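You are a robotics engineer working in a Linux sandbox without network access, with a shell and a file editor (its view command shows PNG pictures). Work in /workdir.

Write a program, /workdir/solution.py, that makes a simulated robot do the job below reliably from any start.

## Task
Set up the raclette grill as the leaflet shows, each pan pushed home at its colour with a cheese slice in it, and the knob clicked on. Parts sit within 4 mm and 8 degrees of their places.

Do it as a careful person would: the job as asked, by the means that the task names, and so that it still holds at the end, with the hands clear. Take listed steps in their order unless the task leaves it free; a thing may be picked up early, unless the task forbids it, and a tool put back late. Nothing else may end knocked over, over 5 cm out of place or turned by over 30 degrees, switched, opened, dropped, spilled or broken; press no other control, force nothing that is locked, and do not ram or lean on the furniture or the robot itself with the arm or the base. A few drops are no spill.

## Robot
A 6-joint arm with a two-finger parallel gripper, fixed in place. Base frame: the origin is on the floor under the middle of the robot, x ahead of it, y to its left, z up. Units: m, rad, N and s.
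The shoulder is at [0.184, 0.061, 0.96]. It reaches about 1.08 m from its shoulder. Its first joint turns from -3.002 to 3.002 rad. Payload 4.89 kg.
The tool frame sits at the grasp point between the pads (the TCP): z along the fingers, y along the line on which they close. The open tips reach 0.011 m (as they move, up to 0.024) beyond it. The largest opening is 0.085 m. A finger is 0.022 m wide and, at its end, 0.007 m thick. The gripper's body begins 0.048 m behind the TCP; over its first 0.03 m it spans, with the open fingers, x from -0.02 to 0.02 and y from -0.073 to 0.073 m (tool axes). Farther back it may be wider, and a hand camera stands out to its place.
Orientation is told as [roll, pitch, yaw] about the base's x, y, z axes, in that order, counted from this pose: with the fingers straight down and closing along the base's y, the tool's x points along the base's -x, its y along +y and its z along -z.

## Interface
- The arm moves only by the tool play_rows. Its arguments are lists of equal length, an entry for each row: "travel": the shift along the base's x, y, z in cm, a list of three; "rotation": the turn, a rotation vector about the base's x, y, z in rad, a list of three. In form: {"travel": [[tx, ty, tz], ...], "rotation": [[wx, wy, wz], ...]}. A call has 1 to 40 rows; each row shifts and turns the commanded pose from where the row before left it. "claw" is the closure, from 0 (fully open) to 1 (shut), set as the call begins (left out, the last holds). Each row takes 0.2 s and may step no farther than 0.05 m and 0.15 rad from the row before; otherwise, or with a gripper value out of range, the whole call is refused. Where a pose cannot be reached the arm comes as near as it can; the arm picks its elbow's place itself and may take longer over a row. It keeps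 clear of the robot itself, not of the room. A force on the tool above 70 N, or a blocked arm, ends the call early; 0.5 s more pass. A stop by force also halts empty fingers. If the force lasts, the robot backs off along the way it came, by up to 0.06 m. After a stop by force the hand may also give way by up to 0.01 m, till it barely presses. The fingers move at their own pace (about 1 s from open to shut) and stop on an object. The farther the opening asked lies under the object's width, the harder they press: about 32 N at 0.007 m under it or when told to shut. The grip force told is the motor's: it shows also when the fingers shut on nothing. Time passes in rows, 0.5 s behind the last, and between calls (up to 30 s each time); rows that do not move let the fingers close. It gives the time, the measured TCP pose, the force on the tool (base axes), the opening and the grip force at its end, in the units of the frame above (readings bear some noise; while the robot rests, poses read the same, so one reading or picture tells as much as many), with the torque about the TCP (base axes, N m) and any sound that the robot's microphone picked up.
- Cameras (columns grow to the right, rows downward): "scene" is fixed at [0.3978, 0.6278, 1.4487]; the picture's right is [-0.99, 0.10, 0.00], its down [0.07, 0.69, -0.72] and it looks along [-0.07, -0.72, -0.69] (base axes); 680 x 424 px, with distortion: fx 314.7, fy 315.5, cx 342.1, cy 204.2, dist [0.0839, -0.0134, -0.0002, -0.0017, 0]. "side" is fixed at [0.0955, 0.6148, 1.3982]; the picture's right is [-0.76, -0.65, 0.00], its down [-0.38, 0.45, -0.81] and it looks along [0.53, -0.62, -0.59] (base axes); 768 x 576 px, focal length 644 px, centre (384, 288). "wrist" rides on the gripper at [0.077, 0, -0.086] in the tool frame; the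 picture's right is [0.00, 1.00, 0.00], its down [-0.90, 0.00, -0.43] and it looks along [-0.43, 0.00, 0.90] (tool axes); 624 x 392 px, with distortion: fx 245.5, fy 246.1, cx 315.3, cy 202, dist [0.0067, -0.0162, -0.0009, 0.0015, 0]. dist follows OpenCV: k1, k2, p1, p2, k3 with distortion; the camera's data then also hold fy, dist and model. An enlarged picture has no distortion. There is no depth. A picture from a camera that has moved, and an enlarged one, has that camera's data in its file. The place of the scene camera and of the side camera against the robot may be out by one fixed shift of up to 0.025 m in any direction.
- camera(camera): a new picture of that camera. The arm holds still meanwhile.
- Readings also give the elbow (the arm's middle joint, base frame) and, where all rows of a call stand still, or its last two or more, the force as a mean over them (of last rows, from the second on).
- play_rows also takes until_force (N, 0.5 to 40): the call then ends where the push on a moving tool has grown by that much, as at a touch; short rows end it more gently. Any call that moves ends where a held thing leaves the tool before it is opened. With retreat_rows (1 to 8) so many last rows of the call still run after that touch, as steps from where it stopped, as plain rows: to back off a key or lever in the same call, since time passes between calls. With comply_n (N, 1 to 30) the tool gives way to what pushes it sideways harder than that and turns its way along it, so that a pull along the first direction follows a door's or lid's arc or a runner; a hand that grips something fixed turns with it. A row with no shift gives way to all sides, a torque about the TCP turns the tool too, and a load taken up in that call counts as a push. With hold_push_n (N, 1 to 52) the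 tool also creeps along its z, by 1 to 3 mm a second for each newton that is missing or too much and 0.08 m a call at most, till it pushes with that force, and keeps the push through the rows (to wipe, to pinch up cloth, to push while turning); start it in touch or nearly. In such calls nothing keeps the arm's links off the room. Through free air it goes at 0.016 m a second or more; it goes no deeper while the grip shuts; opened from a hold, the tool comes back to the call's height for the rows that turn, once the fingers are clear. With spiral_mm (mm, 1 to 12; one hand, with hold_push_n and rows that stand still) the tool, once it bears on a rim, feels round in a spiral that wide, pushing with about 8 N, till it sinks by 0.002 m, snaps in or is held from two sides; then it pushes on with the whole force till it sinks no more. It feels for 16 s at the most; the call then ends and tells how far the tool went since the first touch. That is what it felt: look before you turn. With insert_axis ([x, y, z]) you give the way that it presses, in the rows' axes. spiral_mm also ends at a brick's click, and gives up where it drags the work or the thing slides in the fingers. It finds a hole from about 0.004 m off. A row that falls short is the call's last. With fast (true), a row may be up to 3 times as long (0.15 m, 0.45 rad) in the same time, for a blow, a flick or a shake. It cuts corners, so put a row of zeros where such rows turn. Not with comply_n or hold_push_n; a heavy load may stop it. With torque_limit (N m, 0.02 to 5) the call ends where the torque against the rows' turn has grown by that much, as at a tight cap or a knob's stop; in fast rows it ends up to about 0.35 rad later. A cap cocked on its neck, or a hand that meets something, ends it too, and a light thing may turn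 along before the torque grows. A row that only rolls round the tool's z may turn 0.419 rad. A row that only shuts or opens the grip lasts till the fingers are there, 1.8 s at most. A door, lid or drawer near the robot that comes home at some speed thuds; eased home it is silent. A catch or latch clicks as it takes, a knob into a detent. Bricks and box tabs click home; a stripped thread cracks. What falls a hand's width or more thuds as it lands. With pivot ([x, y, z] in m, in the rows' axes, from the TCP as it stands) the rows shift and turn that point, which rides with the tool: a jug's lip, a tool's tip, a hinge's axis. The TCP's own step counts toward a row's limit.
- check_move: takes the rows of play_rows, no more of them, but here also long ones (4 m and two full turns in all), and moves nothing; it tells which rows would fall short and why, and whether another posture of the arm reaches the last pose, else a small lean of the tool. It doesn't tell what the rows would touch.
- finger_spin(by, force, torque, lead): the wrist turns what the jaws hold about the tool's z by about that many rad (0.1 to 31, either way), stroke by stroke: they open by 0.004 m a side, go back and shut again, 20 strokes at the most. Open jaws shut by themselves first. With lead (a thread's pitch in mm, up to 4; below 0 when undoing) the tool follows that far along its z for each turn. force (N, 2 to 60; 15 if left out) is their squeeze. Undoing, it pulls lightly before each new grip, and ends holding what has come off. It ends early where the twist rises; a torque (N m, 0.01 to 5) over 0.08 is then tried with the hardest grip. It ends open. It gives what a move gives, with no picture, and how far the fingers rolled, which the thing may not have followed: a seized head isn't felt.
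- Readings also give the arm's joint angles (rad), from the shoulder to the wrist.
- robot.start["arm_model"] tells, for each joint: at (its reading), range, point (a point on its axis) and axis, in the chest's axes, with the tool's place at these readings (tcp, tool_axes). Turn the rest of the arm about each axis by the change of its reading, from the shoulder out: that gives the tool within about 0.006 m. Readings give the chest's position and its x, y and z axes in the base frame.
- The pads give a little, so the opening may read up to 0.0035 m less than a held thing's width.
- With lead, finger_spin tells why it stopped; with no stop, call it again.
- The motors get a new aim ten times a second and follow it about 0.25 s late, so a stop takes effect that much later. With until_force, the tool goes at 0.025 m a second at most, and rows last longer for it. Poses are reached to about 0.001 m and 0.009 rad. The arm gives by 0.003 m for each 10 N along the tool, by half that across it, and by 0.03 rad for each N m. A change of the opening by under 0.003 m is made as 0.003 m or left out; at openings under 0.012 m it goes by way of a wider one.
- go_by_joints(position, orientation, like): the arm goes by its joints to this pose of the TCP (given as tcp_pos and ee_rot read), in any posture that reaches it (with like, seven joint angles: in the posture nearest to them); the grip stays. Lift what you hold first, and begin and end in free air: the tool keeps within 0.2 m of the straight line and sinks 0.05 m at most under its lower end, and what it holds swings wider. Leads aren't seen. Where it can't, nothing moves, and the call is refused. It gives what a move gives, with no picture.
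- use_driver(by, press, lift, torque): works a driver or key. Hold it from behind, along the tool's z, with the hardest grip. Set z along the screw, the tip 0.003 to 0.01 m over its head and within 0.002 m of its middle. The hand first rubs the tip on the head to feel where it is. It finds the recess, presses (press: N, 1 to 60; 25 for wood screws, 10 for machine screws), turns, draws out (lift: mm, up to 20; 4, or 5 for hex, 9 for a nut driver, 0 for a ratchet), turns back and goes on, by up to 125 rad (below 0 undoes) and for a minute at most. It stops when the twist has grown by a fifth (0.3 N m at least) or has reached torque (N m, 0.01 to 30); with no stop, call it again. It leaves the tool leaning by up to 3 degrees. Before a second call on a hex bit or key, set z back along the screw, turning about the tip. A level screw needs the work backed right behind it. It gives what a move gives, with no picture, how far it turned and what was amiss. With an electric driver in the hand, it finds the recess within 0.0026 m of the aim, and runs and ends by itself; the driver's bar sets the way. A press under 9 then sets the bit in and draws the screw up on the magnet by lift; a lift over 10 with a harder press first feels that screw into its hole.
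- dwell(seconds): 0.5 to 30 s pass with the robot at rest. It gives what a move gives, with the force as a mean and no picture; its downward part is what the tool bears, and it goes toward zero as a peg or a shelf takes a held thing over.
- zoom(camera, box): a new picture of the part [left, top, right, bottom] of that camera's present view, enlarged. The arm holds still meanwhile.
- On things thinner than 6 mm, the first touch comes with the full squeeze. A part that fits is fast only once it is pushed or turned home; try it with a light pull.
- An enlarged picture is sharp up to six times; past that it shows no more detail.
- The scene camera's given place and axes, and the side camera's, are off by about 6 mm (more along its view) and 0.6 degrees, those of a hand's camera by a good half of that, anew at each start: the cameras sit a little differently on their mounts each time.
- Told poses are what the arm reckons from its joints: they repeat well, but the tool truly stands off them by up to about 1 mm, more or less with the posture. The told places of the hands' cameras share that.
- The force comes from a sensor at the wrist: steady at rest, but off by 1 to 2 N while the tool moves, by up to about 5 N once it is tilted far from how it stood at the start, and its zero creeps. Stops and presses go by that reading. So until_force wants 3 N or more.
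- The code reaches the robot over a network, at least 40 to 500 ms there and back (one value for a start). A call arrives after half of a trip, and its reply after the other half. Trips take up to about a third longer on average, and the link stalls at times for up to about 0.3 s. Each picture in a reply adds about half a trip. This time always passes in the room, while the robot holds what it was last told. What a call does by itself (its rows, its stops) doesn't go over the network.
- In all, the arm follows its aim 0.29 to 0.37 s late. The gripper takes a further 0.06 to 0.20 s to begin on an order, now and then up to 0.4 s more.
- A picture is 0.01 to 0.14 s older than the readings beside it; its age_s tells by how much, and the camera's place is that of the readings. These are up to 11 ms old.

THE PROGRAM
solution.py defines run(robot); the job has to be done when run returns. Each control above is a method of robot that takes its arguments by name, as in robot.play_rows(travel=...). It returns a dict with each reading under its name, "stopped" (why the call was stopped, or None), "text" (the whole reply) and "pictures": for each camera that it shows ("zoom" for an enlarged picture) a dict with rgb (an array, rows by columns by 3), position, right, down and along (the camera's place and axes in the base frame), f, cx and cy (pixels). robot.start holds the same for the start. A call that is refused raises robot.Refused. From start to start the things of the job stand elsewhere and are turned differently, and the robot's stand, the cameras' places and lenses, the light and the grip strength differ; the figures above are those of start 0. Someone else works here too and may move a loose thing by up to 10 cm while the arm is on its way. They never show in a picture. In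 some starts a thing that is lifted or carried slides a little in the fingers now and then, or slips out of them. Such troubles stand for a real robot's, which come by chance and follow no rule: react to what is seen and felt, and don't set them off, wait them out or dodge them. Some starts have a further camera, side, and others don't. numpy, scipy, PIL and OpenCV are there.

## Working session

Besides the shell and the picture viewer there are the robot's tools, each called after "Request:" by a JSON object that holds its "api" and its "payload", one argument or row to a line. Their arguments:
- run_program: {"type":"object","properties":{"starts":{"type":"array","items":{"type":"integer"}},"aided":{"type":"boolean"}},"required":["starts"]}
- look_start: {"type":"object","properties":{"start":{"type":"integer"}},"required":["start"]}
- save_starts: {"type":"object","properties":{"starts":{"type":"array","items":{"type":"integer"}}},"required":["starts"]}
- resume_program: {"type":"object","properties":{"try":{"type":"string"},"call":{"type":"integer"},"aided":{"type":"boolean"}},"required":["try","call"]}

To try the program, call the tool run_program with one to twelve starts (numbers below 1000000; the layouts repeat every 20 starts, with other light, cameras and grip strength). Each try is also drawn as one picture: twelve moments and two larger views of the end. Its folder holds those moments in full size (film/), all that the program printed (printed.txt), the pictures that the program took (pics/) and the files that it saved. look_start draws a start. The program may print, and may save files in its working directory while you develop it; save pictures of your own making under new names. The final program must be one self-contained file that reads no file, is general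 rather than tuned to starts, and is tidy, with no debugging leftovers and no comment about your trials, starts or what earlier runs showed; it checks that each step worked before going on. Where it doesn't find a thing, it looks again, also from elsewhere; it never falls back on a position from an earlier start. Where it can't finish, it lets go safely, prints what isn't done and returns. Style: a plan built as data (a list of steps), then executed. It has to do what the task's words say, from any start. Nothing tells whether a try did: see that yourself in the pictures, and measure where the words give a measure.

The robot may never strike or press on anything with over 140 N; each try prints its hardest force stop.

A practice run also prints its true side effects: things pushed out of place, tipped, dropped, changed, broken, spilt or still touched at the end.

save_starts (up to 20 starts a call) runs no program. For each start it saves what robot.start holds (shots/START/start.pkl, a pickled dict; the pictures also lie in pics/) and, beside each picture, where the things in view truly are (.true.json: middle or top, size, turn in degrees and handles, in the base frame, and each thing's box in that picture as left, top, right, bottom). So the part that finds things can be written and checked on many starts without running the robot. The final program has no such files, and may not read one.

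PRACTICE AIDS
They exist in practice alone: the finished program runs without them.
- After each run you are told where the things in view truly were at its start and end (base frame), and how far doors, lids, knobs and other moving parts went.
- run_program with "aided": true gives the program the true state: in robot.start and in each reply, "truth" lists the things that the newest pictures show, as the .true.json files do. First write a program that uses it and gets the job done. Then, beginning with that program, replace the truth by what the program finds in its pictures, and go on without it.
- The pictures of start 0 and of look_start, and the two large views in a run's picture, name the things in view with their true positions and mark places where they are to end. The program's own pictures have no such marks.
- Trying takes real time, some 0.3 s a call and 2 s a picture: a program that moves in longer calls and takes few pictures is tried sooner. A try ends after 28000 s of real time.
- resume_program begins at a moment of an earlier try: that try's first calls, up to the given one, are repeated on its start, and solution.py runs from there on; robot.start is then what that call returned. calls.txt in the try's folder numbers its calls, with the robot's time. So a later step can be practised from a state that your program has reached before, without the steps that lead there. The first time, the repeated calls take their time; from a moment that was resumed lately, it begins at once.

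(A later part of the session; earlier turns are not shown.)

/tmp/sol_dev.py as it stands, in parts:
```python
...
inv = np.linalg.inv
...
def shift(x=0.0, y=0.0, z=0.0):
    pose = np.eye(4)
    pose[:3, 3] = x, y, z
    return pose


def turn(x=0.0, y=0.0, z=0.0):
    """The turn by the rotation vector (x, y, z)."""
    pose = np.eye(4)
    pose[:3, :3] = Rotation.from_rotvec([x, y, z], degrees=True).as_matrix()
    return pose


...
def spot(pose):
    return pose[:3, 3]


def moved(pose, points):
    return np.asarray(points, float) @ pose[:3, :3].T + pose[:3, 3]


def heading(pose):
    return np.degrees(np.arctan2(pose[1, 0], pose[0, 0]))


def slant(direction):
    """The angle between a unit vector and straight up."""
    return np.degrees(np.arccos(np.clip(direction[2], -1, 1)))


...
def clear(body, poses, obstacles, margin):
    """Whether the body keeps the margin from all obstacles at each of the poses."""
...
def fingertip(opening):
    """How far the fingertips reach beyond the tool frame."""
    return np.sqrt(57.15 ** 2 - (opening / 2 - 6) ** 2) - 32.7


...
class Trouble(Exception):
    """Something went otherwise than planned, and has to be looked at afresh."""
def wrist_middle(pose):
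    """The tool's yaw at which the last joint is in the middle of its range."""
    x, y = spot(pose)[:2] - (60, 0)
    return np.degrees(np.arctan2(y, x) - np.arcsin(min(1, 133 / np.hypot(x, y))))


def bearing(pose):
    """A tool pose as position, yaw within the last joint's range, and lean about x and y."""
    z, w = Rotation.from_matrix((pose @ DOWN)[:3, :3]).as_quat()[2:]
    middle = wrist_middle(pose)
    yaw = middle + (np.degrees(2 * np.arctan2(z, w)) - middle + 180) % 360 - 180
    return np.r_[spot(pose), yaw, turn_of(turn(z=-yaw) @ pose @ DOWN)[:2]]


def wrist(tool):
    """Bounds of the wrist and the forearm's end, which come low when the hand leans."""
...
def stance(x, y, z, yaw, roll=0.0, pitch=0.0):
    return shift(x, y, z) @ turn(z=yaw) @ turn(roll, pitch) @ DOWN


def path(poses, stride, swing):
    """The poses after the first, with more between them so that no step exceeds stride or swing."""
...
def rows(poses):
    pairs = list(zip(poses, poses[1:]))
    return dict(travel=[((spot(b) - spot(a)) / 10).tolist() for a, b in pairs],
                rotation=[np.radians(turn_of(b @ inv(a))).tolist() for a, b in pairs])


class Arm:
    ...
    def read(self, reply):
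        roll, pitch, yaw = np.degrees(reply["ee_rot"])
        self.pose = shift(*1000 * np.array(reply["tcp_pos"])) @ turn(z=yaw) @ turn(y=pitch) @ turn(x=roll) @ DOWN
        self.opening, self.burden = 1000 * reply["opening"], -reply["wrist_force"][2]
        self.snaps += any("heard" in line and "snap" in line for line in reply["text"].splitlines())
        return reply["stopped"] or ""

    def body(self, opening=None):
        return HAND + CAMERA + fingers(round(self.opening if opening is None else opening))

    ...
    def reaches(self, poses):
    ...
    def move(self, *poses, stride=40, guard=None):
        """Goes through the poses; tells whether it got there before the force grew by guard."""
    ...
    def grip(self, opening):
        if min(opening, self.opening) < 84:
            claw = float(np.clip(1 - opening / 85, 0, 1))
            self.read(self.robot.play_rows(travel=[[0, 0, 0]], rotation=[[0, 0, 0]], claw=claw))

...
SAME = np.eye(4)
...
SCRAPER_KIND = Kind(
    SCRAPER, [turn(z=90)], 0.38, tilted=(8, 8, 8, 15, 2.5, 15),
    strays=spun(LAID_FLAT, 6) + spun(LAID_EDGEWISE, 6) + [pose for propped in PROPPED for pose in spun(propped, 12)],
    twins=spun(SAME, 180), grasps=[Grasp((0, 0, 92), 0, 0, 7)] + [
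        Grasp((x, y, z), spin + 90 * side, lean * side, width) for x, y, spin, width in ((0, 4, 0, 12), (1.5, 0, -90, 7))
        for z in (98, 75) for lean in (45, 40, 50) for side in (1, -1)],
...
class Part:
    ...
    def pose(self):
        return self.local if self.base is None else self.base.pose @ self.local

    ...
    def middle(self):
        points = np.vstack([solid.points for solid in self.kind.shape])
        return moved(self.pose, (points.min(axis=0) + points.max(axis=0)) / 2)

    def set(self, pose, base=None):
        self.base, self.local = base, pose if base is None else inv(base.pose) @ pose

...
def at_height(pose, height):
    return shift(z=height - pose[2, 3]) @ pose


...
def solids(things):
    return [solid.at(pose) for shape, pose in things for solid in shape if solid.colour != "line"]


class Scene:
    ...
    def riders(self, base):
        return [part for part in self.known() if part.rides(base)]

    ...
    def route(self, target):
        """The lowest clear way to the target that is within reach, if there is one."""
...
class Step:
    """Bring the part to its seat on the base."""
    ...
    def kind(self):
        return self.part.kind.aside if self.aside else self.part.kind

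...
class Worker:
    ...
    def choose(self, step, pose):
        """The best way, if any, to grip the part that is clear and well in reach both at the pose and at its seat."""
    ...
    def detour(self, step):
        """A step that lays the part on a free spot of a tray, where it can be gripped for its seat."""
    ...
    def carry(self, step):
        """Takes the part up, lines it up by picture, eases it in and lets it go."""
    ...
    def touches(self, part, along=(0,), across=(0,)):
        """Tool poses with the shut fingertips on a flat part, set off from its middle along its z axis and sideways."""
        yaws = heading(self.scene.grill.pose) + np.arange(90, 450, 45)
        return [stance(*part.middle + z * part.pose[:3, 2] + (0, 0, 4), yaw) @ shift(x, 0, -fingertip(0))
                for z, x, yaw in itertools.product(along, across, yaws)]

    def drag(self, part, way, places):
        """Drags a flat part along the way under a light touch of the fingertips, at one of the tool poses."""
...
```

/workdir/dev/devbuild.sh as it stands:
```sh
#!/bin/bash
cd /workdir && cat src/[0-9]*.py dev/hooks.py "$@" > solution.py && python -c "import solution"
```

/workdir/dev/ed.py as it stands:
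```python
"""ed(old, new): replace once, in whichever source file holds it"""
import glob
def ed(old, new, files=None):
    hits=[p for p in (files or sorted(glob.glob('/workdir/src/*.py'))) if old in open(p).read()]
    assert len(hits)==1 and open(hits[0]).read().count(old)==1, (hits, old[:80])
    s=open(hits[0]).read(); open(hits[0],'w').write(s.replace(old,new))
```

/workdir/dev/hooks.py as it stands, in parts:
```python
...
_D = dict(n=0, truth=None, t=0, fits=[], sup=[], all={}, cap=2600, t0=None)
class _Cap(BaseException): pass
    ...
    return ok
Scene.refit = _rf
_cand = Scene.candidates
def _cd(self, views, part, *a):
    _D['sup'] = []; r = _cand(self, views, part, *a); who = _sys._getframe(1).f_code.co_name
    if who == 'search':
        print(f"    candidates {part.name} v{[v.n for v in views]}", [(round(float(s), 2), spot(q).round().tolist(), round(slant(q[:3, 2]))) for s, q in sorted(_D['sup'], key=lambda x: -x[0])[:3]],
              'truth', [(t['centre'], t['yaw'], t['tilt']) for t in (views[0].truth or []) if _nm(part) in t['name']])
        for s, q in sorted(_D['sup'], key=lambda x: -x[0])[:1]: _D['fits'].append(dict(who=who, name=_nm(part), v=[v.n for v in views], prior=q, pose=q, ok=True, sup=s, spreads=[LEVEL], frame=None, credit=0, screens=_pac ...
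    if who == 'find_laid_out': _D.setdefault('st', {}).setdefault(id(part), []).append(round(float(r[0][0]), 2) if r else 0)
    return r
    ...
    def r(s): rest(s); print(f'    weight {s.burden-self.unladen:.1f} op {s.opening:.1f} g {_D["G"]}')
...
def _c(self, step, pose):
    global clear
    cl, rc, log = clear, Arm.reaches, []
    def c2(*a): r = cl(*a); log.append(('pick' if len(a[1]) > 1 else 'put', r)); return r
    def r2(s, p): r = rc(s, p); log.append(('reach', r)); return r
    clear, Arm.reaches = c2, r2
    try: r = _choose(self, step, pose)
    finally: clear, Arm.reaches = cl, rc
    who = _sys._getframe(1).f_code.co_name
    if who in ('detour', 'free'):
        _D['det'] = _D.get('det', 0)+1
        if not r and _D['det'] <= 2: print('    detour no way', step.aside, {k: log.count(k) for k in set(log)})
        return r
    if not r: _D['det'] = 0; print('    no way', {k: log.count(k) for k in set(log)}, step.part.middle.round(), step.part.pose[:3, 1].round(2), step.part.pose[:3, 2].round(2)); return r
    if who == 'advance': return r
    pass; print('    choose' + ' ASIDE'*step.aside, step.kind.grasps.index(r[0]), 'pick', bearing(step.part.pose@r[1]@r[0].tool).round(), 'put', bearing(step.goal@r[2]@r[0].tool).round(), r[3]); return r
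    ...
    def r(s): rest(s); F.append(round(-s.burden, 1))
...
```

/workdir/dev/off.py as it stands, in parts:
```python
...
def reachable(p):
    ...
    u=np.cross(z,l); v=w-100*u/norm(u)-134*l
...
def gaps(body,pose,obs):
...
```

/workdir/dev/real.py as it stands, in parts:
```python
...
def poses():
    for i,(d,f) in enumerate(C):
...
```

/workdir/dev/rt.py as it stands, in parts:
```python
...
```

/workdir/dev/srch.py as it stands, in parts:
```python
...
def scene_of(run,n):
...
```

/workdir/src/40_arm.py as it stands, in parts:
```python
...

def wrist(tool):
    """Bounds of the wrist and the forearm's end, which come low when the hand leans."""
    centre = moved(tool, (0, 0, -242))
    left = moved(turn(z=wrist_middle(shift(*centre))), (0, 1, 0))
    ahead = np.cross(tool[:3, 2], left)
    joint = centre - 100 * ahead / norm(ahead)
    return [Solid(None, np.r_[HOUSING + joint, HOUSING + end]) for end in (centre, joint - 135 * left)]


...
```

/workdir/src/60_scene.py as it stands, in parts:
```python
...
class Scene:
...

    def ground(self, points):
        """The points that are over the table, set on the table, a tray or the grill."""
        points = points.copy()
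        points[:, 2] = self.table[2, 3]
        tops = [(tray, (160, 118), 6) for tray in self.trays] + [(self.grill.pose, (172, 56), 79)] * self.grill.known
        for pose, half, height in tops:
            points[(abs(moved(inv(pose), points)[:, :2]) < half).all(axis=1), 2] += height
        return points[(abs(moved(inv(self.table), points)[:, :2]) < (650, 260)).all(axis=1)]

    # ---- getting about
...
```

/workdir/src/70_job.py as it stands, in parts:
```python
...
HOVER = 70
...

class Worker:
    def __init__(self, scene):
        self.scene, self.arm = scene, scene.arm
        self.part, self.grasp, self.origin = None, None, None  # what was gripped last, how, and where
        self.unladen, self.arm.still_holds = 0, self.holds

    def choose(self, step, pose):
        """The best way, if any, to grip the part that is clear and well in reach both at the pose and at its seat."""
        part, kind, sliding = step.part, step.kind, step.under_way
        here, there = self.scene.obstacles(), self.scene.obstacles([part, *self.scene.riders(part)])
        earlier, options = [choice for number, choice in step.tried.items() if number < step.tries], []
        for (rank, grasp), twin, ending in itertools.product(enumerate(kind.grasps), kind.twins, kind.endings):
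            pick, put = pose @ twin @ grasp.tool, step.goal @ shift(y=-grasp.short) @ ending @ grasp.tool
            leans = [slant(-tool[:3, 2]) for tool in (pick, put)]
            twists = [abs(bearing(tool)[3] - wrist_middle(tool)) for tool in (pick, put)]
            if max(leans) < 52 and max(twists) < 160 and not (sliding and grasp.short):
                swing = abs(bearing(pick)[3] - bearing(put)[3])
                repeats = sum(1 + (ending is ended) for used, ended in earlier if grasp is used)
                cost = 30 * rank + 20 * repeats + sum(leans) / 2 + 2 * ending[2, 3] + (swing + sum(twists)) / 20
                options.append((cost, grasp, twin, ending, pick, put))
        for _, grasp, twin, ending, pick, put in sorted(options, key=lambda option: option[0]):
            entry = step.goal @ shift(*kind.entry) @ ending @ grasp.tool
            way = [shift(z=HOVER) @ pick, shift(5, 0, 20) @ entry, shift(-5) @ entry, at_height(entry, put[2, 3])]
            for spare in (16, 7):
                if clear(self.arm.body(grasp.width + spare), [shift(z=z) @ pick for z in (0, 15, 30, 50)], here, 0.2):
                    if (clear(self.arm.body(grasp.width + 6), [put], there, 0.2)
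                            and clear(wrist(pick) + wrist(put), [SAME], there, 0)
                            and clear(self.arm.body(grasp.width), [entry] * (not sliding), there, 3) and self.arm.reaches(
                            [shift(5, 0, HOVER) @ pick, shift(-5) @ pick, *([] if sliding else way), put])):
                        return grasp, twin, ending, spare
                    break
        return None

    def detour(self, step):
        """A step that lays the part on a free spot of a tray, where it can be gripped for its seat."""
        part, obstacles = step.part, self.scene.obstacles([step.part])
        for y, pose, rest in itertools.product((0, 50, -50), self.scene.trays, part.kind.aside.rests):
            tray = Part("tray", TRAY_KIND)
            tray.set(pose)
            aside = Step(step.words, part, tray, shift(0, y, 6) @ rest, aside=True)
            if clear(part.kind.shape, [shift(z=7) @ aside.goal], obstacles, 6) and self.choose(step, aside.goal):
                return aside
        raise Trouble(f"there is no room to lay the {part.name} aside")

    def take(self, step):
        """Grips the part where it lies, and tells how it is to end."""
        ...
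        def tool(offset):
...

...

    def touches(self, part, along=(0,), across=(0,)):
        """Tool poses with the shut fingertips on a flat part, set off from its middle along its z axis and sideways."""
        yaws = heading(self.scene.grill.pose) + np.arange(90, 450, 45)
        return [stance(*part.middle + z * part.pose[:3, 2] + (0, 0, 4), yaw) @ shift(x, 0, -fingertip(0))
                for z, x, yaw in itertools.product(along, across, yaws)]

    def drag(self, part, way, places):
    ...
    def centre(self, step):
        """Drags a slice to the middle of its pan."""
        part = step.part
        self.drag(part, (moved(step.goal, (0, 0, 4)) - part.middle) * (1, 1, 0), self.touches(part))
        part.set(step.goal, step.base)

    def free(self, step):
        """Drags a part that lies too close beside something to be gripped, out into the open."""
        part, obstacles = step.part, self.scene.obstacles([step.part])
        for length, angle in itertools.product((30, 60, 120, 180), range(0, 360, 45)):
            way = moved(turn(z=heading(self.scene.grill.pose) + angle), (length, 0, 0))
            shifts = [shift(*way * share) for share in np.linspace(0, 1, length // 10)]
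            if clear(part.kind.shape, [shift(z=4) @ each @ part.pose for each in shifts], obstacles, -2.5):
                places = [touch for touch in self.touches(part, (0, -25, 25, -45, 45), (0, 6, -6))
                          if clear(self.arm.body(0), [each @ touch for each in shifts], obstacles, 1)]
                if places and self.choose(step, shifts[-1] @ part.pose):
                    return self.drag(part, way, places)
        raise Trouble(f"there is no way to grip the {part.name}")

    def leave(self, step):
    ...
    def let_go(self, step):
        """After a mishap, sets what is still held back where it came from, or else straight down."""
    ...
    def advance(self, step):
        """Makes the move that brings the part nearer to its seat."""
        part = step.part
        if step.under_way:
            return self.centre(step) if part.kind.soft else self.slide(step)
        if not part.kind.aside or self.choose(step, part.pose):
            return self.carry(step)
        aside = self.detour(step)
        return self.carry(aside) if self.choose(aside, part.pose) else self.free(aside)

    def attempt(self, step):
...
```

```bash
cd /workdir/dev; export OMP_NUM_THREADS=1; python - <<'E'
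from ed import ed
ed('''    def touches(self, part, along=(0,), across=(0,)):
        """Tool poses with the shut fingertips on a flat part, set off from its middle along its z axis and sideways."""
        yaws = heading(self.scene.grill.pose) + np.arange(90, 450, 45)
        return [stance(*part.middle + z * part.pose[:3, 2] + (0, 0, 4), yaw) @ shift(x, 0, -fingertip(0))
                for z, x, yaw in itertools.product(along, across, yaws)]
''','''    def touches(self, point, leans=(0,), across=(0,)):
        """Tool poses with the shut fingertips on a flat part, just above the point in it."""
        yaws = heading(self.scene.grill.pose) + np.arange(90, 450, 45)
        return [stance(*point + (0, 0, 4 + abs(lean) / 7), yaw, 0, lean) @ shift(x, 0, -fingertip(0))
                for lean, x, yaw in itertools.product(leans, across, yaws)]
''')
ed('''self.touches(part))''','''self.touches(part.middle))''')
ed('''    def free(self, step):
        """Drags a part that lies too close beside something to be gripped, out into the open."""
        part, obstacles = step.part, self.scene.obstacles([step.part])
        for length, angle in itertools.product((30, 60, 120, 180), range(0, 360, 45)):
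            way = moved(turn(z=heading(self.scene.grill.pose) + angle), (length, 0, 0))
            shifts = [shift(*way * share) for share in np.linspace(0, 1, length // 10)]
            if clear(part.kind.shape, [shift(z=4) @ each @ part.pose for each in shifts], obstacles, -2.5):
                places = [touch for touch in self.touches(part, (0, -25, 25, -45, 45), (0, 6, -6))
                          if clear(self.arm.body(0), [each @ touch for each in shifts], obstacles, 1)]
                if places and self.choose(step, shifts[-1] @ part.pose):
                    return self.drag(part, way, places)
        raise Trouble(f"there is no way to grip the {part.name}")
''','''    def drags(self, step):
        """Ways to drag a long part to where it can be gripped: as a whole, or else only the end that is to be gripped."""
        scene, part = self.scene, step.part
        obstacles = scene.obstacles([part])
        for length, angle in itertools.product((20, 40, 70, 120), range(0, 360, 45)):
            way = moved(turn(z=heading(scene.grill.pose) + angle), (length, 0, 0))
            shifts = [shift(*way * share) for share in np.linspace(0, 1, length // 10 + 1)]
            if scene.over_table(part.middle + way, 40) and (choice := self.choose(step, shifts[-1] @ part.pose)):
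                whole = clear(part.kind.shape, [shift(z=4) @ each @ part.pose for each in shifts], obstacles, -2.5)
                for z in (56, 31, 81, 11, 101) if whole else choice[0].tip[2:]:
                    places = [touch for touch in self.touches(moved(part.pose, (0, 0, z)), (0, 12, -12), (0, 6, -6))
                              if clear(self.arm.body(0), [each @ touch for each in shifts], obstacles, 1)]
                    if places:
                        yield way, places
                        break

    def free(self, step):
        """Drags a part that lies too close beside something out into the open, each time in another way."""
        drags = list(itertools.islice(self.drags(step), 3))
        if not drags:
            raise Trouble(f"there is no way to grip the {step.part.name}")
        self.drag(step.part, *drags[step.tries % len(drags)])
''')
ed('''aside=True)
''','''aside=True, tries=step.tries, tried=step.tried)
''')
ed('''        return points[(abs(moved(inv(self.table), points)[:, :2]) < (650, 260)).all(axis=1)]
''','''        return points[self.over_table(points)]
''')
ed('''    def ground(self, points):
''','''    def over_table(self, points, margin=0):
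        return (abs(moved(inv(self.table), points)[..., :2]) + margin < (650, 260)).all(axis=-1)

    def ground(self, points):
''')
ed('''        here, there = self.scene.obstacles(), self.scene.obstacles([part, *self.scene.riders(part)])
''','''        there = self.scene.obstacles([part, *self.scene.riders(part)])
        here = there + solids((each.kind.shape, pose @ inv(part.pose) @ each.pose) for each in (part, *self.scene.riders(part)))
''')
E
python real.py 0 "(118,79,83,84,94,164,202,206,214,107,115,204,163,162,132,121)"
```

```text
79 027_start95 [198.  87.   6.] axis [-0.1  1.   0. ] flat 1.0 NO there is no way to grip the scraper 6s
83 027_start96 [182.  63.   5.] axis [-0.  1.  0.] flat 1.0 NO there is no way to grip the scraper 6s
84 027_start97 [161. -92.  27.] axis [-0.9  0.3  0.3] flat 0.1 drag [ -1. -20.] 3s
94 027_start98 [-163. -164.    4.] axis [-0.2  1.   0. ] flat 1.0 drag [ 0. 70.] 6s
107 029_start110 [186. -77.   5.] axis [ 0. -1.  0.] flat 1.0 drag [14. 14.] 3s
115 030_start123 [215. -49.  16.] axis [-0.4  0.9  0.1] flat 1.0 aside 4 2s
118 030_start132 [186.  70.   4.] axis [-0.  1.  0.] flat 1.0 drag [14. 14.] 3s
121 031_start140 [-127.  -30.  124.] axis [-0.7 -0.1  0.8] flat 0.7 direct 1 0s
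132 031_start140 [408. -46.  36.] axis [-0.1  1.   0. ] flat 1.0 direct 1 0s
162 031_start141 [ -13. -107.   24.] axis [-0.8 -0.5 -0.3] flat 0.9 aside 2 2s
163 031_start141 [180. 111.   6.] axis [-0.2  1.   0. ] flat 1.0 aside 18 2s
164 031_start142 [ 240. -166.    2.] axis [-1.   0.2 -0. ] flat 1.0 drag [14. 14.] 4s
202 031_start143 [ 284. -135.   11.] axis [-1.  -0.2  0. ] flat 1.0 drag [ 14. -14.] 3s
204 031_start143 [173.  66.  12.] axis [ 0.7 -0.7  0.2] flat 1.0 direct 1 0s
206 031_start143 [144. 126.   9.] axis [-0.8  0.6 -0.1] flat 0.0 drag [-14.  14.] 4s
214 031_start143 [-98. -85.  42.] axis [ 1.  -0.1  0. ] flat 1.0 drag [-14.  14.] 4s
{'NO': 2, 'drag': 8, 'aside': 3, 'direct': 3}
```

```bash
cd /workdir/dev; export OMP_NUM_THREADS=1; cat > dbg2.py <<'E'
from real import *
for i,run,p in poses():
    if i not in eval(sys.argv[1]): continue
    sc,plan,d,F=scene_of(run,int(run.split('start')[1])%20); step=plan[-2]; part=step.part; part.set(p); w=Worker(sc); obs=sc.obstacles([part]); G=inv(sc.grill.pose)
    sc.arm.pose=stance(*part.middle+(0,0,200),0); aside=w.detour(step); print(i,spot(aside.goal),part.middle)
    for way in ((-20,0),(-14,14),(-40,0),(-28,28)):
      q=shift(*sc.grill.pose[:3,:2]@way)@p; R=[]; c=w.choose(aside,q)
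      for k,g in enumerate(part.kind.aside.grasps):
        for tw in part.kind.twins:
            t=q@tw@g.tool
            if slant(-t[:3,2])<52 and abs(bearing(t)[3]-wrist_middle(t))<160:
                gp=min(gaps(sc.arm.body(g.width+7),shift(z=z)@t,obs)[0] for z in (0,50)); R.append((float(gp[0]),k,g.tip,g.lean,gp[1],moved(G,gp[2]).round().tolist(),float(gaps(wrist(t),SAME,obs)[0][0]),reachable(t),reachable(shift(5,0,70)@t)))
      print(way,c and c[0],*sorted(R,key=lambda r:-r[0])[:2],sep='\n    ')
E
python dbg2.py "(79,83)"
```

```text
79 [645.55 488.92 749.6 ] [665.59 -42.72 744.2 ]
(-20, 0)
    None
    (3.4, 1, (0, -1.5, 70), -90, 3, [19.0, 191.0, -20.0], 108.7, True, True)
    (3.4, 3, (0, -1.5, 100), -90, 3, [19.0, 191.0, -20.0], 80.1, True, True)
(-14, 14)
    None
    (3.4, 1, (0, -1.5, 70), -90, 3, [19.0, 191.0, -20.0], 95.2, True, True)
    (3.4, 3, (0, -1.5, 100), -90, 3, [19.0, 191.0, -20.0], 66.7, True, True)
(-40, 0)
    None
    (3.5, 1, (0, -1.5, 70), -90, 3, [19.0, 191.0, -20.0], 108.9, True, True)
    (3.5, 3, (0, -1.5, 100), -90, 3, [19.0, 191.0, -20.0], 80.3, True, True)
(-28, 28)
    None
    (3.6, 5, (0, -1.5, 35), -90, 3, [19.0, 191.0, -20.0], 111.1, True, True)
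    (3.4, 1, (0, -1.5, 70), -90, 3, [19.0, 191.0, -20.0], 82.0, True, True)
83 [745.59 385.83 749.6 ] [ 750.38 -141.14  744.65]
(-20, 0)
    None
    (3.5, 3, (0, -1.5, 100), -90, 5, [-1.0, 172.0, -20.0], 96.3, True, True)
    (3.4, 11, (0, 1, 100), -72, 5, [-1.0, 172.0, -20.0], 14.8, True, True)
(-14, 14)
    None
    (3.5, 3, (0, -1.5, 100), -90, 5, [-1.0, 172.0, -20.0], 83.2, True, True)
    (3.4, 11, (0, 1, 100), -72, 5, [-1.0, 172.0, -20.0], 1.7, True, True)
(-40, 0)
    None
    (3.5, 3, (0, -1.5, 100), -90, 5, [-1.0, 172.0, -20.0], 95.4, True, True)
    (3.4, 11, (0, 1, 100), -72, 5, [-1.0, 172.0, -20.0], 13.9, True, True)
(-28, 28)
    None
    (3.5, 3, (0, -1.5, 100), -90, 5, [-1.0, 172.0, -20.0], 69.3, True, True)
    (3.2, 1, (0, -1.5, 70), -90, 3, [-1.0, 172.0, -20.0], 97.8, True, True)
```

```bash
cd /workdir/dev; export OMP_NUM_THREADS=1; python - <<'E'
from ed import ed
ed('''    def detour(self, step):
        """A step that lays the part on a free spot of a tray, where it can be gripped for its seat."""
''','''    def detours(self, step):
        """Steps that lay the part on a free spot of a tray, where it can be gripped for its seat."""
''')
ed('''            aside = Step(step.words, part, tray, shift(0, y, 6) @ rest, aside=True, tries=step.tries, tried=step.tried)
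''','''            aside = replace(step, base=tray, seat=shift(0, y, 6) @ rest, aside=True)
''')
ed('''                return aside
        raise Trouble(f"there is no room to lay the {part.name} aside")
''','''                yield aside
''')
ed('''        aside = self.detour(step)
        return self.carry(aside) if self.choose(aside, part.pose) else self.free(aside)
''','''        for aside in itertools.islice(self.detours(step), 6):
            if self.choose(aside, part.pose):
                return self.carry(aside)
        return self.free(step)
''')
ed('''            if scene.over_table(part.middle + way, 40) and (choice := self.choose(step, shifts[-1] @ part.pose)):
''','''            dragged = replace(step, seat=inv(step.base.pose) @ shifts[-1] @ part.pose, aside=True)
            if scene.over_table(part.middle + way, 40) and (choice := self.choose(dragged, dragged.goal)):
''')
ed("if who in ('detour', 'free'):","if who in ('detours', 'drags'):",['/workdir/dev/hooks.py'])
ed("if not r and _D['det'] <= 2:","if not r and _D['det'] <= 0:",['/workdir/dev/hooks.py'])
ed('''Scene.refit = _rf
''','''Scene.refit = _rf
_tumble = Scene.tumble
def _tu(self, part, views, support):
    c = part.middle; r = _tumble(self, part, views, support)
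    if r != support:
        print(f'    tumble {support:.2f}->{r:.2f}', part.middle.round(), (part.middle-c).round(), 'up', part.pose[2, :3].round(2)); _D['fits'][-1].update(pose=part.pose, ok=True, sup=r)
    return r
Scene.tumble = _tu
''',['/workdir/dev/hooks.py'])
E
(timeout 570 python real.py 0 > /tmp/a0.txt 2>&1 & timeout 570 python real.py 1 > /tmp/a1.txt 2>&1; wait); cat /tmp/a0.txt /tmp/a1.txt | cut -c1-200
```

```text
84 027_start97 [161. -92.  27.] axis [-0.9  0.3  0.3] flat 0.1 drag [ -2. -40.] 8s
118 030_start132 [186.  70.   4.] axis [-0.  1.  0.] flat 1.0 drag [14. 14.] 5s
164 031_start142 [ 240. -166.    2.] axis [-1.   0.2 -0. ] flat 1.0 drag [-14.  14.] 9s
206 031_start143 [144. 126.   9.] axis [-0.8  0.6 -0.1] flat 0.0 NO there is no way to grip the scraper 13s
214 031_start143 [-98. -85.  42.] axis [ 1.  -0.1  0. ] flat 1.0 drag [-14.  14.] 10s
{'aside': 19, 'direct': 23, 'drag': 4, 'NO': 1}
79 027_start95 [198.  87.   6.] axis [-0.1  1.   0. ] flat 1.0 drag [14. 14.] 7s
83 027_start96 [182.  63.   5.] axis [-0.  1.  0.] flat 1.0 drag [15. 13.] 7s
85 027_start97 [161. -92.  27.] axis [-0.9  0.3  0.3] flat 0.1 drag [ -2. -40.] 7s
107 029_start110 [186. -77.   5.] axis [ 0. -1.  0.] flat 1.0 drag [14. 14.] 8s
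{'aside': 18, 'direct': 30, 'drag': 4}
```

```bash
cd /workdir/dev; export OMP_NUM_THREADS=1; python - <<'E'
from ed import ed
import re
s=open('/workdir/src/70_job.py').read()
a=s.index('    def choose(self, step, pose):'); b=s.index('    def detours(self, step):')
s=s[:a]+'''    def room(self, grasp, pick, obstacles):
        """How much wider than the part the fingers can come down on it, if they can at all."""
        descent = [shift(z=z) @ pick for z in (0, 15, 30, 50)]
        for spare in (16, 7):
            if clear(self.arm.body(grasp.width + spare), descent, obstacles, 0.2):
                return spare if clear(wrist(pick), [SAME], obstacles, 0) else None
        return None

    def choose(self, step, pose):
        """The best way, if any, to grip the part that is clear and well in reach both at the pose and at its seat."""
        arm, part, kind, sliding = self.arm, step.part, step.kind, step.under_way
        here, there = self.scene.obstacles(), self.scene.obstacles([part, *self.scene.riders(part)])
        earlier, options = [choice for number, choice in step.tried.items() if number < step.tries], []
        for (rank, grasp), twin, ending in itertools.product(enumerate(kind.grasps), kind.twins, kind.endings):
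            pick, put = pose @ twin @ grasp.tool, step.goal @ shift(y=-grasp.short) @ ending @ grasp.tool
            if strain(pick) + strain(put) < np.inf and not (sliding and grasp.short):
                swing = abs(bearing(pick)[3] - bearing(put)[3])
                repeats = sum(1 + (ending is ended) for used, ended in earlier if grasp is used)
                cost = 30 * rank + 20 * repeats + strain(pick) + strain(put) + 2 * ending[2, 3] + swing / 20
                options.append((cost, grasp, twin, ending, pick, put))
        for _, grasp, twin, ending, pick, put in sorted(options, key=lambda option: option[0]):
            entry = step.goal @ shift(*kind.entry) @ ending @ grasp.tool
            way = [shift(z=HOVER) @ pick, shift(5, 0, 20) @ entry, shift(-5) @ entry, at_height(entry, put[2, 3])]
            if ((spare := self.room(grasp, pick, here))
                    and clear(arm.body(grasp.width + 6), [put], there, 0.2) and clear(wrist(put), [SAME], there, 0)
                    and (sliding or clear(arm.body(grasp.width), [entry], there, 3))
                    and arm.reaches([*approach(pick), *([] if sliding else way), put])):
                return grasp, twin, ending, spare
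        return None

'''+s[b:]
open('/workdir/src/70_job.py','w').write(s)
ed('''class Worker:
''','''def approach(pick):
    """The way down to a grip, a little askew so that it is not at the very limit of the arm's reach."""
    return [shift(5, 0, HOVER) @ pick, shift(-5) @ pick]


class Worker:
''')
ed('''def wrist(tool):
''','''def strain(tool):
    """How awkward a tool pose is for a grip; endless where the hand leans or twists too far."""
    lean, twisted = slant(-tool[:3, 2]), abs(bearing(tool)[3] - wrist_middle(tool))
    return lean / 2 + twisted / 20 if lean < 52 and twisted < 160 else np.inf


def wrist(tool):
''')
ed('''            dragged = replace(step, seat=inv(step.base.pose) @ shifts[-1] @ part.pose, aside=True)
            if scene.over_table(part.middle + way, 40) and (choice := self.choose(dragged, dragged.goal)):
                whole = clear(part.kind.shape, [shift(z=4) @ each @ part.pose for each in shifts], obstacles, -2.5)
                for z in (56, 31, 81, 11, 101) if whole else choice[0].tip[2:]:
                    places = [touch for touch in self.touches(moved(part.pose, (0, 0, z)), (0, 12, -12), (0, 6, -6))
                              if clear(self.arm.body(0), [each @ touch for each in shifts], obstacles, 1)]
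                    if places:
                        yield way, places
                        break
''','''            picks = [(grasp, shifts[-1] @ part.pose @ twin @ grasp.tool)
                     for grasp, twin in itertools.product(part.kind.aside.grasps, part.kind.twins)]
            grasp = next((grasp for grasp, pick in picks if strain(pick) < np.inf and self.room(grasp, pick, obstacles)
                          and self.arm.reaches(approach(pick))), None)
            if grasp and scene.over_table(part.middle + way, 40):
                whole = clear(part.kind.shape, [shift(z=4) @ each @ part.pose for each in shifts], obstacles, -2.5)
                for z in (56, 31, 81, 11, 101) if whole else grasp.tip[2:]:
                    places = [touch for touch in self.touches(moved(part.pose, (0, 0, z)), (0, 12, -12), (0, 6, -6))
                              if clear(self.arm.body(0), [each @ touch for each in shifts], obstacles, 1)]
                    if places:
                        yield way, places
                        break
''')
ed('''    def drags(self, step):''','''    def drags(self, part):''')
ed('''        scene, part = self.scene, step.part
        obstacles = scene.obstacles([part])
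''','''        scene, obstacles = self.scene, self.scene.obstacles([part])
''')
ed('self.drags(step), 3','self.drags(step.part), 3')
E
cat > x12.py <<'E'

# experiment: after the job, seated scrapers are taken out again and dropped on the move somewhere along their way
_D['cap'] = 9000
class _Fake(Step):
    kind = replace(SCRAPER_KIND, grasps=SCRAPER_KIND.grasps[:1], endings=[SAME])
    under_way = False
_X = dict(n=0, homes=[])
_co = Worker.carry_out
def _carry_out(self, plan, tries):
    sc, arm = self.scene, self.arm
    if _X['n']: return
    _X['n'] = 1; r = np.random.default_rng(int(arm.lens['rgb'].sum())); homes = [s.part.pose for s in plan[11:]]
    _co(self, [s for s in plan if s.part.name != 'cheese slice'], 5)
    for k in range(30):
        live = [s for s in plan[11:] if s.done]
        if len(live) < 3 or _D['t'] > 2900: break
        step = live[r.integers(len(live))]; part = step.part; H = homes[r.integers(4)]
        fake = _Fake('x', part, sc.grill, inv(sc.grill.pose) @ shift(z=5) @ H)
        try:
            self.take(fake); arm.move(shift(z=55) @ arm.pose, stride=5)
            way = sc.route(min([shift(z=45) @ H @ t @ inv(part.local) for t in part.kind.twins], key=lambda p: abs(bearing(p)[3]-bearing(arm.pose)[3]))); st = [arm.pose]+path([arm.pose]+way, 25, 6); n = r.integers(4, len(st)+1); st += st[-1:]*3
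            arm.move(*[arm.pose]+st[:n+1], stride=26)
            back = st[max(0, n-4):n+1][::-1]; arm.read(arm.robot.play_rows(**rows([arm.pose]+back[1:]), claw=1-16/85))
        except Exception as e:
            print('    SETUP', repr(e)); self.let_go(step); part.doubtful = True; step.tries = 0; _co(self, [step], 6); continue
        arm.grip(0)
        print(f'    DROP {k} at', moved(inv(sc.grill.pose), spot(part.pose)).round(), 'v', _D['n']); self.let_go(step)
        step.tries, step.tried, part.searches = 1, {}, 0; _co(self, [step], 7)
        print('    RESULT', k, 'ok' if step.done else 'FAILED', step.tries-1)
Worker.carry_out = _carry_out
E
python real.py 0 "(118,79,83,84,94,164,202,206,214,107,115,204,163,162,132,121)" > /tmp/a0.txt 2>&1 & python rt.py 1 -1 | cut -c1-100 | head -4; wait; cat /tmp/a0.txt; ./devbuild.sh dev/x12.py
```

```text
 1 -88 0:8 0:10 0:6 0:10 0:6 0:11 0:7 0:6 0:5 0:5 0:14 0:12 0:9 0:10 0:8
 3 -90 0:8 0:8 0:6 0:11 0:6 0:10 0:7 0:9 0:6 0:5 0:11 0:13 0:10 0:10 0:10
 5 -90 0:8 0:8 0:6 0:9 0:6 0:10 0:7 0:9 0:5 0:5 0:10 0:12 0:10 0:10 0:7
 7 -90 0:8 0:8 0:6 0:9 0:6 0:10 0:7 0:8 0:5 0:5 0:10 0:13 0:10 0:10 0:10
79 027_start95 [198.  87.   6.] axis [-0.1  1.   0. ] flat 1.0 drag [14. 14.] 6s
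83 027_start96 [182.  63.   5.] axis [-0.  1.  0.] flat 1.0 drag [15. 13.] 8s
84 027_start97 [161. -92.  27.] axis [-0.9  0.3  0.3] flat 0.1 drag [ -1. -20.] 6s
94 027_start98 [-163. -164.    4.] axis [-0.2  1.   0. ] flat 1.0 aside 1 3s
107 029_start110 [186. -77.   5.] axis [ 0. -1.  0.] flat 1.0 drag [14. 14.] 7s
115 030_start123 [215. -49.  16.] axis [-0.4  0.9  0.1] flat 1.0 aside 4 4s
118 030_start132 [186.  70.   4.] axis [-0.  1.  0.] flat 1.0 drag [14. 14.] 6s
121 031_start140 [-127.  -30.  124.] axis [-0.7 -0.1  0.8] flat 0.7 direct 1 0s
132 031_start140 [408. -46.  36.] axis [-0.1  1.   0. ] flat 1.0 direct 1 0s
162 031_start141 [ -13. -107.   24.] axis [-0.8 -0.5 -0.3] flat 0.9 aside 2 3s
163 031_start141 [180. 111.   6.] axis [-0.2  1.   0. ] flat 1.0 aside 18 4s
164 031_start142 [ 240. -166.    2.] axis [-1.   0.2 -0. ] flat 1.0 drag [14. 14.] 9s
202 031_start143 [ 284. -135.   11.] axis [-1.  -0.2  0. ] flat 1.0 aside 38 6s
204 031_start143 [173.  66.  12.] axis [ 0.7 -0.7  0.2] flat 1.0 direct 1 0s
206 031_start143 [144. 126.   9.] axis [-0.8  0.6 -0.1] flat 0.0 drag [-14.  14.] 8s
214 031_start143 [-98. -85.  42.] axis [ 1.  -0.1  0. ] flat 1.0 drag [-14.  14.] 8s
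{'drag': 8, 'aside': 5, 'direct': 3}
```

Request:
{"api": "run_program", "payload": {
  "starts": [162,163,155,156]
}}

```text
start 162: the program ran to its end; ended at 3179 s after 1798 calls; force stops 0; side effects: none; picture: runs/032_start162/film.png
truly, at the start (base frame, m): raclette grill middle [0.481, 0.146, 0.784], turned -89.0 degrees; red raclette pan middle [0.38, 0.425, 0.755], turned 0.0 degrees; yellow raclette pan middle [0.459, 0.425, 0.755], turned 0.0 degrees; green raclette pan middle [0.538, 0.425, 0.755], turned 0.0 degrees; blue raclette pan middle [0.617, 0.424, 0.755], turned 0.0 degrees; raclette slice middle [0.393, 0.547, 0.771], turned -90.0 degrees; raclette slice middle [0.603, 0.547, 0.771], turned -90.0 degrees; raclette slice middle [0.463, 0.547, 0.771], turned -90.0 degrees; raclette slice middle [0.533, 0.547, 0.771], turned -90.0 degrees; ribbed plate middle [0.548, -0.15, 0.76], turned -90.0 degrees; pancake plate middle [0.411, -0.15, 0.76], turned -90.0 degrees; cheese scraper middle [0.562, -0.273, 0.802], turned -90.0 degrees; cheese scraper middle [0.506, -0.273, 0.802], turned -90.0 degrees; cheese scraper middle [0.45, -0.273, 0.802], turned -90.0 degrees; cheese scraper middle [0.394, -0.273, 0.802], turned -90.0 degrees; heat knob middle [0.623, -0.27, 0.756], turned -90.0 degrees
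truly, at the end (base frame, m): raclette grill middle [0.481, 0.146, 0.784], turned -89.0 degrees; red raclette pan middle [0.443, 0.249, 0.769], turned -89.0 degrees; yellow raclette pan middle [0.443, 0.18, 0.769], turned -90.0 degrees; green raclette pan middle [0.446, 0.111, 0.769], turned -89.0 degrees; blue raclette pan middle [0.446, 0.041, 0.769], turned -89.0 degrees; raclette slice middle [0.393, 0.547, 0.771], turned -90.0 degrees; raclette slice middle [0.603, 0.547, 0.771], turned -90.0 degrees; raclette slice middle [0.463, 0.547, 0.771], turned -90.0 degrees; raclette slice middle [0.533, 0.547, 0.771], turned -90.0 degrees; ribbed plate middle [0.48, 0.217, 0.828], turned -89.0 degrees; pancake plate middle [0.483, 0.078, 0.828], turned -89.0 degrees; cheese scraper middle [0.438, 0.301, 0.836], turned 1.0 degrees; cheese scraper middle [0.465, 0.3, 0.836], turned -179.0 degrees; cheese scraper middle [0.491, 0.302, 0.836], turned -178.0 degrees; cheese scraper middle [0.518, 0.302, 0.836], turned -179.0 degrees; heat knob middle [0.469, -0.009, 0.829], turned -89.0 degrees

start 163: the program ran to its end; ended at 2974 s after 1417 calls; force stops 0; side effects: none; picture: runs/032_start163/film.png
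truly, at the start (base frame, m): raclette grill middle [0.503, 0.04, 0.784], turned -90.0 degrees; red raclette pan middle [0.379, 0.325, 0.755], turned 0.0 degrees; yellow raclette pan middle [0.458, 0.325, 0.755], turned 0.0 degrees; green raclette pan middle [0.537, 0.325, 0.755], turned 0.0 degrees; blue raclette pan middle [0.616, 0.325, 0.755], turned 0.0 degrees; raclette slice middle [0.393, 0.447, 0.771], turned -90.0 degrees; raclette slice middle [0.603, 0.447, 0.771], turned -90.0 degrees; raclette slice middle [0.463, 0.447, 0.771], turned -90.0 degrees; raclette slice middle [0.533, 0.447, 0.771], turned -90.0 degrees; ribbed plate middle [0.548, -0.25, 0.76], turned -90.0 degrees; pancake plate middle [0.409, -0.234, 0.76], turned -176.0 degrees; cheese scraper middle [0.562, -0.373, 0.802], turned -90.0 degrees; cheese scraper middle [0.506, -0.373, 0.802], turned -90.0 degrees; cheese scraper middle [0.45, -0.373, 0.802], turned -90.0 degrees; cheese scraper middle [0.394, -0.373, 0.802], turned -90.0 degrees; heat knob middle [0.623, -0.37, 0.756], turned -90.0 degrees
truly, at the end (base frame, m): raclette grill middle [0.503, 0.04, 0.784], turned -90.0 degrees; red raclette pan middle [0.468, 0.144, 0.769], turned -90.0 degrees; yellow raclette pan middle [0.467, 0.074, 0.769], turned -90.0 degrees; green raclette pan middle [0.468, 0.006, 0.769], turned -90.0 degrees; blue raclette pan middle [0.468, -0.063, 0.769], turned -91.0 degrees; raclette slice middle [0.393, 0.447, 0.771], turned -90.0 degrees; raclette slice middle [0.603, 0.447, 0.771], turned -90.0 degrees; raclette slice middle [0.463, 0.447, 0.771], turned -90.0 degrees; raclette slice middle [0.533, 0.447, 0.771], turned -90.0 degrees; ribbed plate middle [0.504, 0.11, 0.828],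 turned -90.0 degrees; pancake plate middle [0.504, -0.03, 0.828], turned -90.0 degrees; cheese scraper middle [0.463, 0.195, 0.836], turned 0.0 degrees; cheese scraper middle [0.489, 0.194, 0.836], turned 0.0 degrees; cheese scraper middle [0.516, 0.194, 0.836], turned 180.0 degrees; cheese scraper middle [0.657, 0.089, 0.743], turned 10.0 degrees; heat knob middle [0.488, -0.115, 0.829], turned -91.0 degrees

start 155: the program ran to its end; ended at 3085 s after 1499 calls; force stops 0; side effects: none; picture: runs/032_start155/film.png
truly, at the start (base frame, m): raclette grill middle [0.577, 0.153, 0.784], turned -90.0 degrees; red raclette pan middle [0.479, 0.425, 0.755], turned 0.0 degrees; yellow raclette pan middle [0.558, 0.425, 0.755], turned 0.0 degrees; green raclette pan middle [0.637, 0.425, 0.755], turned 0.0 degrees; blue raclette pan middle [0.716, 0.425, 0.755], turned 0.0 degrees; raclette slice middle [0.493, 0.547, 0.771], turned -90.0 degrees; raclette slice middle [0.703, 0.547, 0.771], turned -90.0 degrees; raclette slice middle [0.563, 0.547, 0.771], turned -90.0 degrees; raclette slice middle [0.633, 0.547, 0.771], turned -90.0 degrees; ribbed plate middle [0.648, -0.15, 0.76], turned -90.0 degrees; pancake plate middle [0.511, -0.15, 0.76], turned -90.0 degrees; cheese scraper middle [0.662, -0.273, 0.802], turned -90.0 degrees; cheese scraper middle [0.606, -0.273, 0.802], turned -90.0 degrees; cheese scraper middle [0.55, -0.273, 0.802], turned -90.0 degrees; cheese scraper middle [0.494, -0.273, 0.802], turned -90.0 degrees; heat knob middle [0.723, -0.27, 0.756], turned -90.0 degrees
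truly, at the end (base frame, m): raclette grill middle [0.576, 0.154, 0.784], turned -90.0 degrees; red raclette pan middle [0.54, 0.258, 0.769], turned -90.0 degrees; yellow raclette pan middle [0.541, 0.189, 0.769], turned -90.0 degrees; green raclette pan middle [0.541, 0.119, 0.769], turned -90.0 degrees; blue raclette pan middle [0.541, 0.05, 0.769], turned -90.0 degrees; raclette slice middle [0.493, 0.547, 0.771], turned -90.0 degrees; raclette slice middle [0.703, 0.547, 0.771], turned -90.0 degrees; raclette slice middle [0.563, 0.547, 0.771], turned -90.0 degrees; raclette slice middle [0.633, 0.547, 0.771], turned -90.0 degrees; ribbed plate middle [0.577, 0.223, 0.828], turned -90.0 degrees; pancake plate middle [0.577, 0.084, 0.828], turned -90.0 degrees; cheese scraper middle [0.534, 0.309, 0.836], turned 0.0 degrees; cheese scraper middle [0.561, 0.308, 0.836], turned 0.0 degrees; cheese scraper middle [0.589, 0.309, 0.836], turned -180.0 degrees; cheese scraper middle [0.615, 0.309, 0.836], turned 0.0 degrees; heat knob middle [0.562, -0.001, 0.829], turned -90.0 degrees

start 156: the program ran to its end; ended at 3129 s after 1507 calls; force stops 0; side effects: none; picture: runs/032_start156/film.png
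truly, at the start (base frame, m): raclette grill middle [0.696, 0.043, 0.784], turned -93.0 degrees; red raclette pan middle [0.58, 0.325, 0.755], turned 0.0 degrees; yellow raclette pan middle [0.659, 0.324, 0.755], turned 0.0 degrees; green raclette pan middle [0.738, 0.324, 0.755], turned 0.0 degrees; blue raclette pan middle [0.817, 0.324, 0.755], turned 0.0 degrees; raclette slice middle [0.593, 0.447, 0.771], turned -90.0 degrees; raclette slice middle [0.803, 0.447, 0.771], turned -90.0 degrees; raclette slice middle [0.663, 0.447, 0.771], turned -90.0 degrees; raclette slice middle [0.733, 0.447, 0.771], turned -90.0 degrees; ribbed plate middle [0.748, -0.25, 0.76], turned -90.0 degrees; pancake plate middle [0.611, -0.25, 0.76], turned -90.0 degrees; cheese scraper middle [0.762, -0.373, 0.802], turned -90.0 degrees; cheese scraper middle [0.706, -0.373, 0.802], turned -90.0 degrees; cheese scraper middle [0.65, -0.373, 0.802], turned -90.0 degrees; cheese scraper middle [0.594, -0.373, 0.802], turned -90.0 degrees; heat knob middle [0.823, -0.37, 0.756], turned -90.0 degrees
truly, at the end (base frame, m): raclette grill middle [0.696, 0.043, 0.784], turned -93.0 degrees; red raclette pan middle [0.667, 0.149, 0.769], turned -92.0 degrees; yellow raclette pan middle [0.663, 0.08, 0.769], turned -92.0 degrees; green raclette pan middle [0.66, 0.01, 0.769], turned -92.0 degrees; blue raclette pan middle [0.657, -0.058, 0.769], turned -93.0 degrees; raclette slice middle [0.593, 0.447, 0.771], turned -90.0 degrees; raclette slice middle [0.803, 0.447, 0.771], turned -90.0 degrees; raclette slice middle [0.663, 0.447, 0.771], turned -90.0 degrees; raclette slice middle [0.733, 0.447, 0.771], turned -90.0 degrees; ribbed plate middle [0.7, 0.114, 0.828], turned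 -92.0 degrees; pancake plate middle [0.694, -0.025, 0.828], turned -93.0 degrees; cheese scraper middle [0.663, 0.201, 0.836], turned -3.0 degrees; cheese scraper middle [0.691, 0.198, 0.836], turned -3.0 degrees; cheese scraper middle [0.716, 0.198, 0.836], turned 177.0 degrees; cheese scraper middle [0.744, 0.198, 0.836], turned 177.0 degrees; heat knob middle [0.674, -0.111, 0.829], turned -92.0 degrees
```

```bash
cd /workdir; cat > dev/r.sh <<'E'
#!/bin/bash
for d in /workdir/runs/$1*; do echo "== $(basename $d)"; grep -E "RESULT|DROP|SETUP|^To |Error|  drag|tumble|ASIDE|blocked" $d/printed.txt | sed -E 's/^ *//; s/^To [^:]*: (the )?//; s/^drag (\[[^]]*\]).*/drag\1/; s/^tumble ([^ ]*).*/tumble \1/; s/^choose ASIDE ([0-9]*).*/aside\1/; s/RESULT [0-9]* (.*)/=> \1@/; s/DROP //; s/ +/ /g' | tr '\n' '|' | sed 's/@|/\n/g' | cut -c1-${2:-260}; echo; done
E
chmod +x dev/r.sh; dev/r.sh 032
```

```text
== 032_start155
0 at [113. -21. 111.] v 68|tumble 0.49->0.70|=> ok 1
1 at [310. 40. 51.] v 77|=> ok 1
2 at [170. 42. 101.] v 86|drag[-40. -0. 0.]|there is no way to grip the scraper.|drag[-14. 14. 0.]|there is no way to grip the scraper.|drag[-14. -14. 0.]|=> ok 6
3 at [188. -21. 121.] v 113|aside2|it slipped out of the fingers.|aside0|=> ok 3
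4 at [ 55. 20. 101.] v 133|aside0|=> ok 2
5 at [ -6. 52. 101.] v 146|aside40|=> ok 2
6 at [193. -34. 121.] v 161|aside0|=> ok 2
7 at [202. -38. 75.] v 174|aside0|=> ok 2

== 032_start156
0 at [204. -48. 92.] v 68|aside0|it slipped out of the fingers.|=> ok 3
1 at [309. -66. 52.] v 86|aside4|=> ok 2
2 at [-78. 1. 102.] v 99|aside2|=> ok 2
3 at [281. -19. 52.] v 112|grill is not where it was.|there is no way to grip the scraper.|there is no way to grip the scraper.|there is no way to grip the scraper.|grill is not where it was.|=> ok 6
4 at [-91. 27. 121.] v 151|aside0|=> ok 2
5 at [280. -33. 52.] v 164|=> ok 1
6 at [-64. -25. 102.] v 173|aside0|=> ok 2
SETUP Trouble('it slipped out of the fingers')|aside0|

== 032_start162
fingers missed the red pan.|0 at [-140. -12. 111.] v 81|drag[40. 1. 0.]|aside6|=> ok 3
1 at [350. -31. 51.] v 102|=> ok 1
2 at [ -2. -26. 101.] v 111|aside42|=> ok 2
3 at [-18. -32. 101.] v 124|scraper does not go in.|scraper does not go in.|=> ok 3
4 at [-155. -13. 95.] v 155|aside4|aside4|=> ok 2
5 at [ 53. -41. 100.] v 173|aside0|scraper does not go in.|aside8|=> ok 3
6 at [126. 1. 121.] v 197|aside2|=> ok 2
7 at [372. 13. 52.] v 210|scraper does not go in.|=> ok 2

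== 032_start163
fingers met something beside the green pan.|0 at [ 5. 46. 101.] v 80|there is no way to grip the scraper.|there is no way to grip the scraper.|there is no way to grip the scraper.|there is no way to grip the scraper.|there is no way to grip the scraper.|there 
1 at [ -9. -3. 101.] v 95|aside0|=> ok 2
2 at [322. 4. 52.] v 110|tumble 0.44->0.69|aside40|=> ok 2
3 at [-62. -52. 101.] v 125|drag[-20. 0. 0.]|aside40|aside0|=> ok 4
4 at [-126. 13. 111.] v 150|aside0|it slipped out of the fingers.|aside1|=> ok 3
5 at [-49. 21. 122.] v 168|=> ok 1
6 at [-156. -40. 95.] v 181|=> ok 1
```

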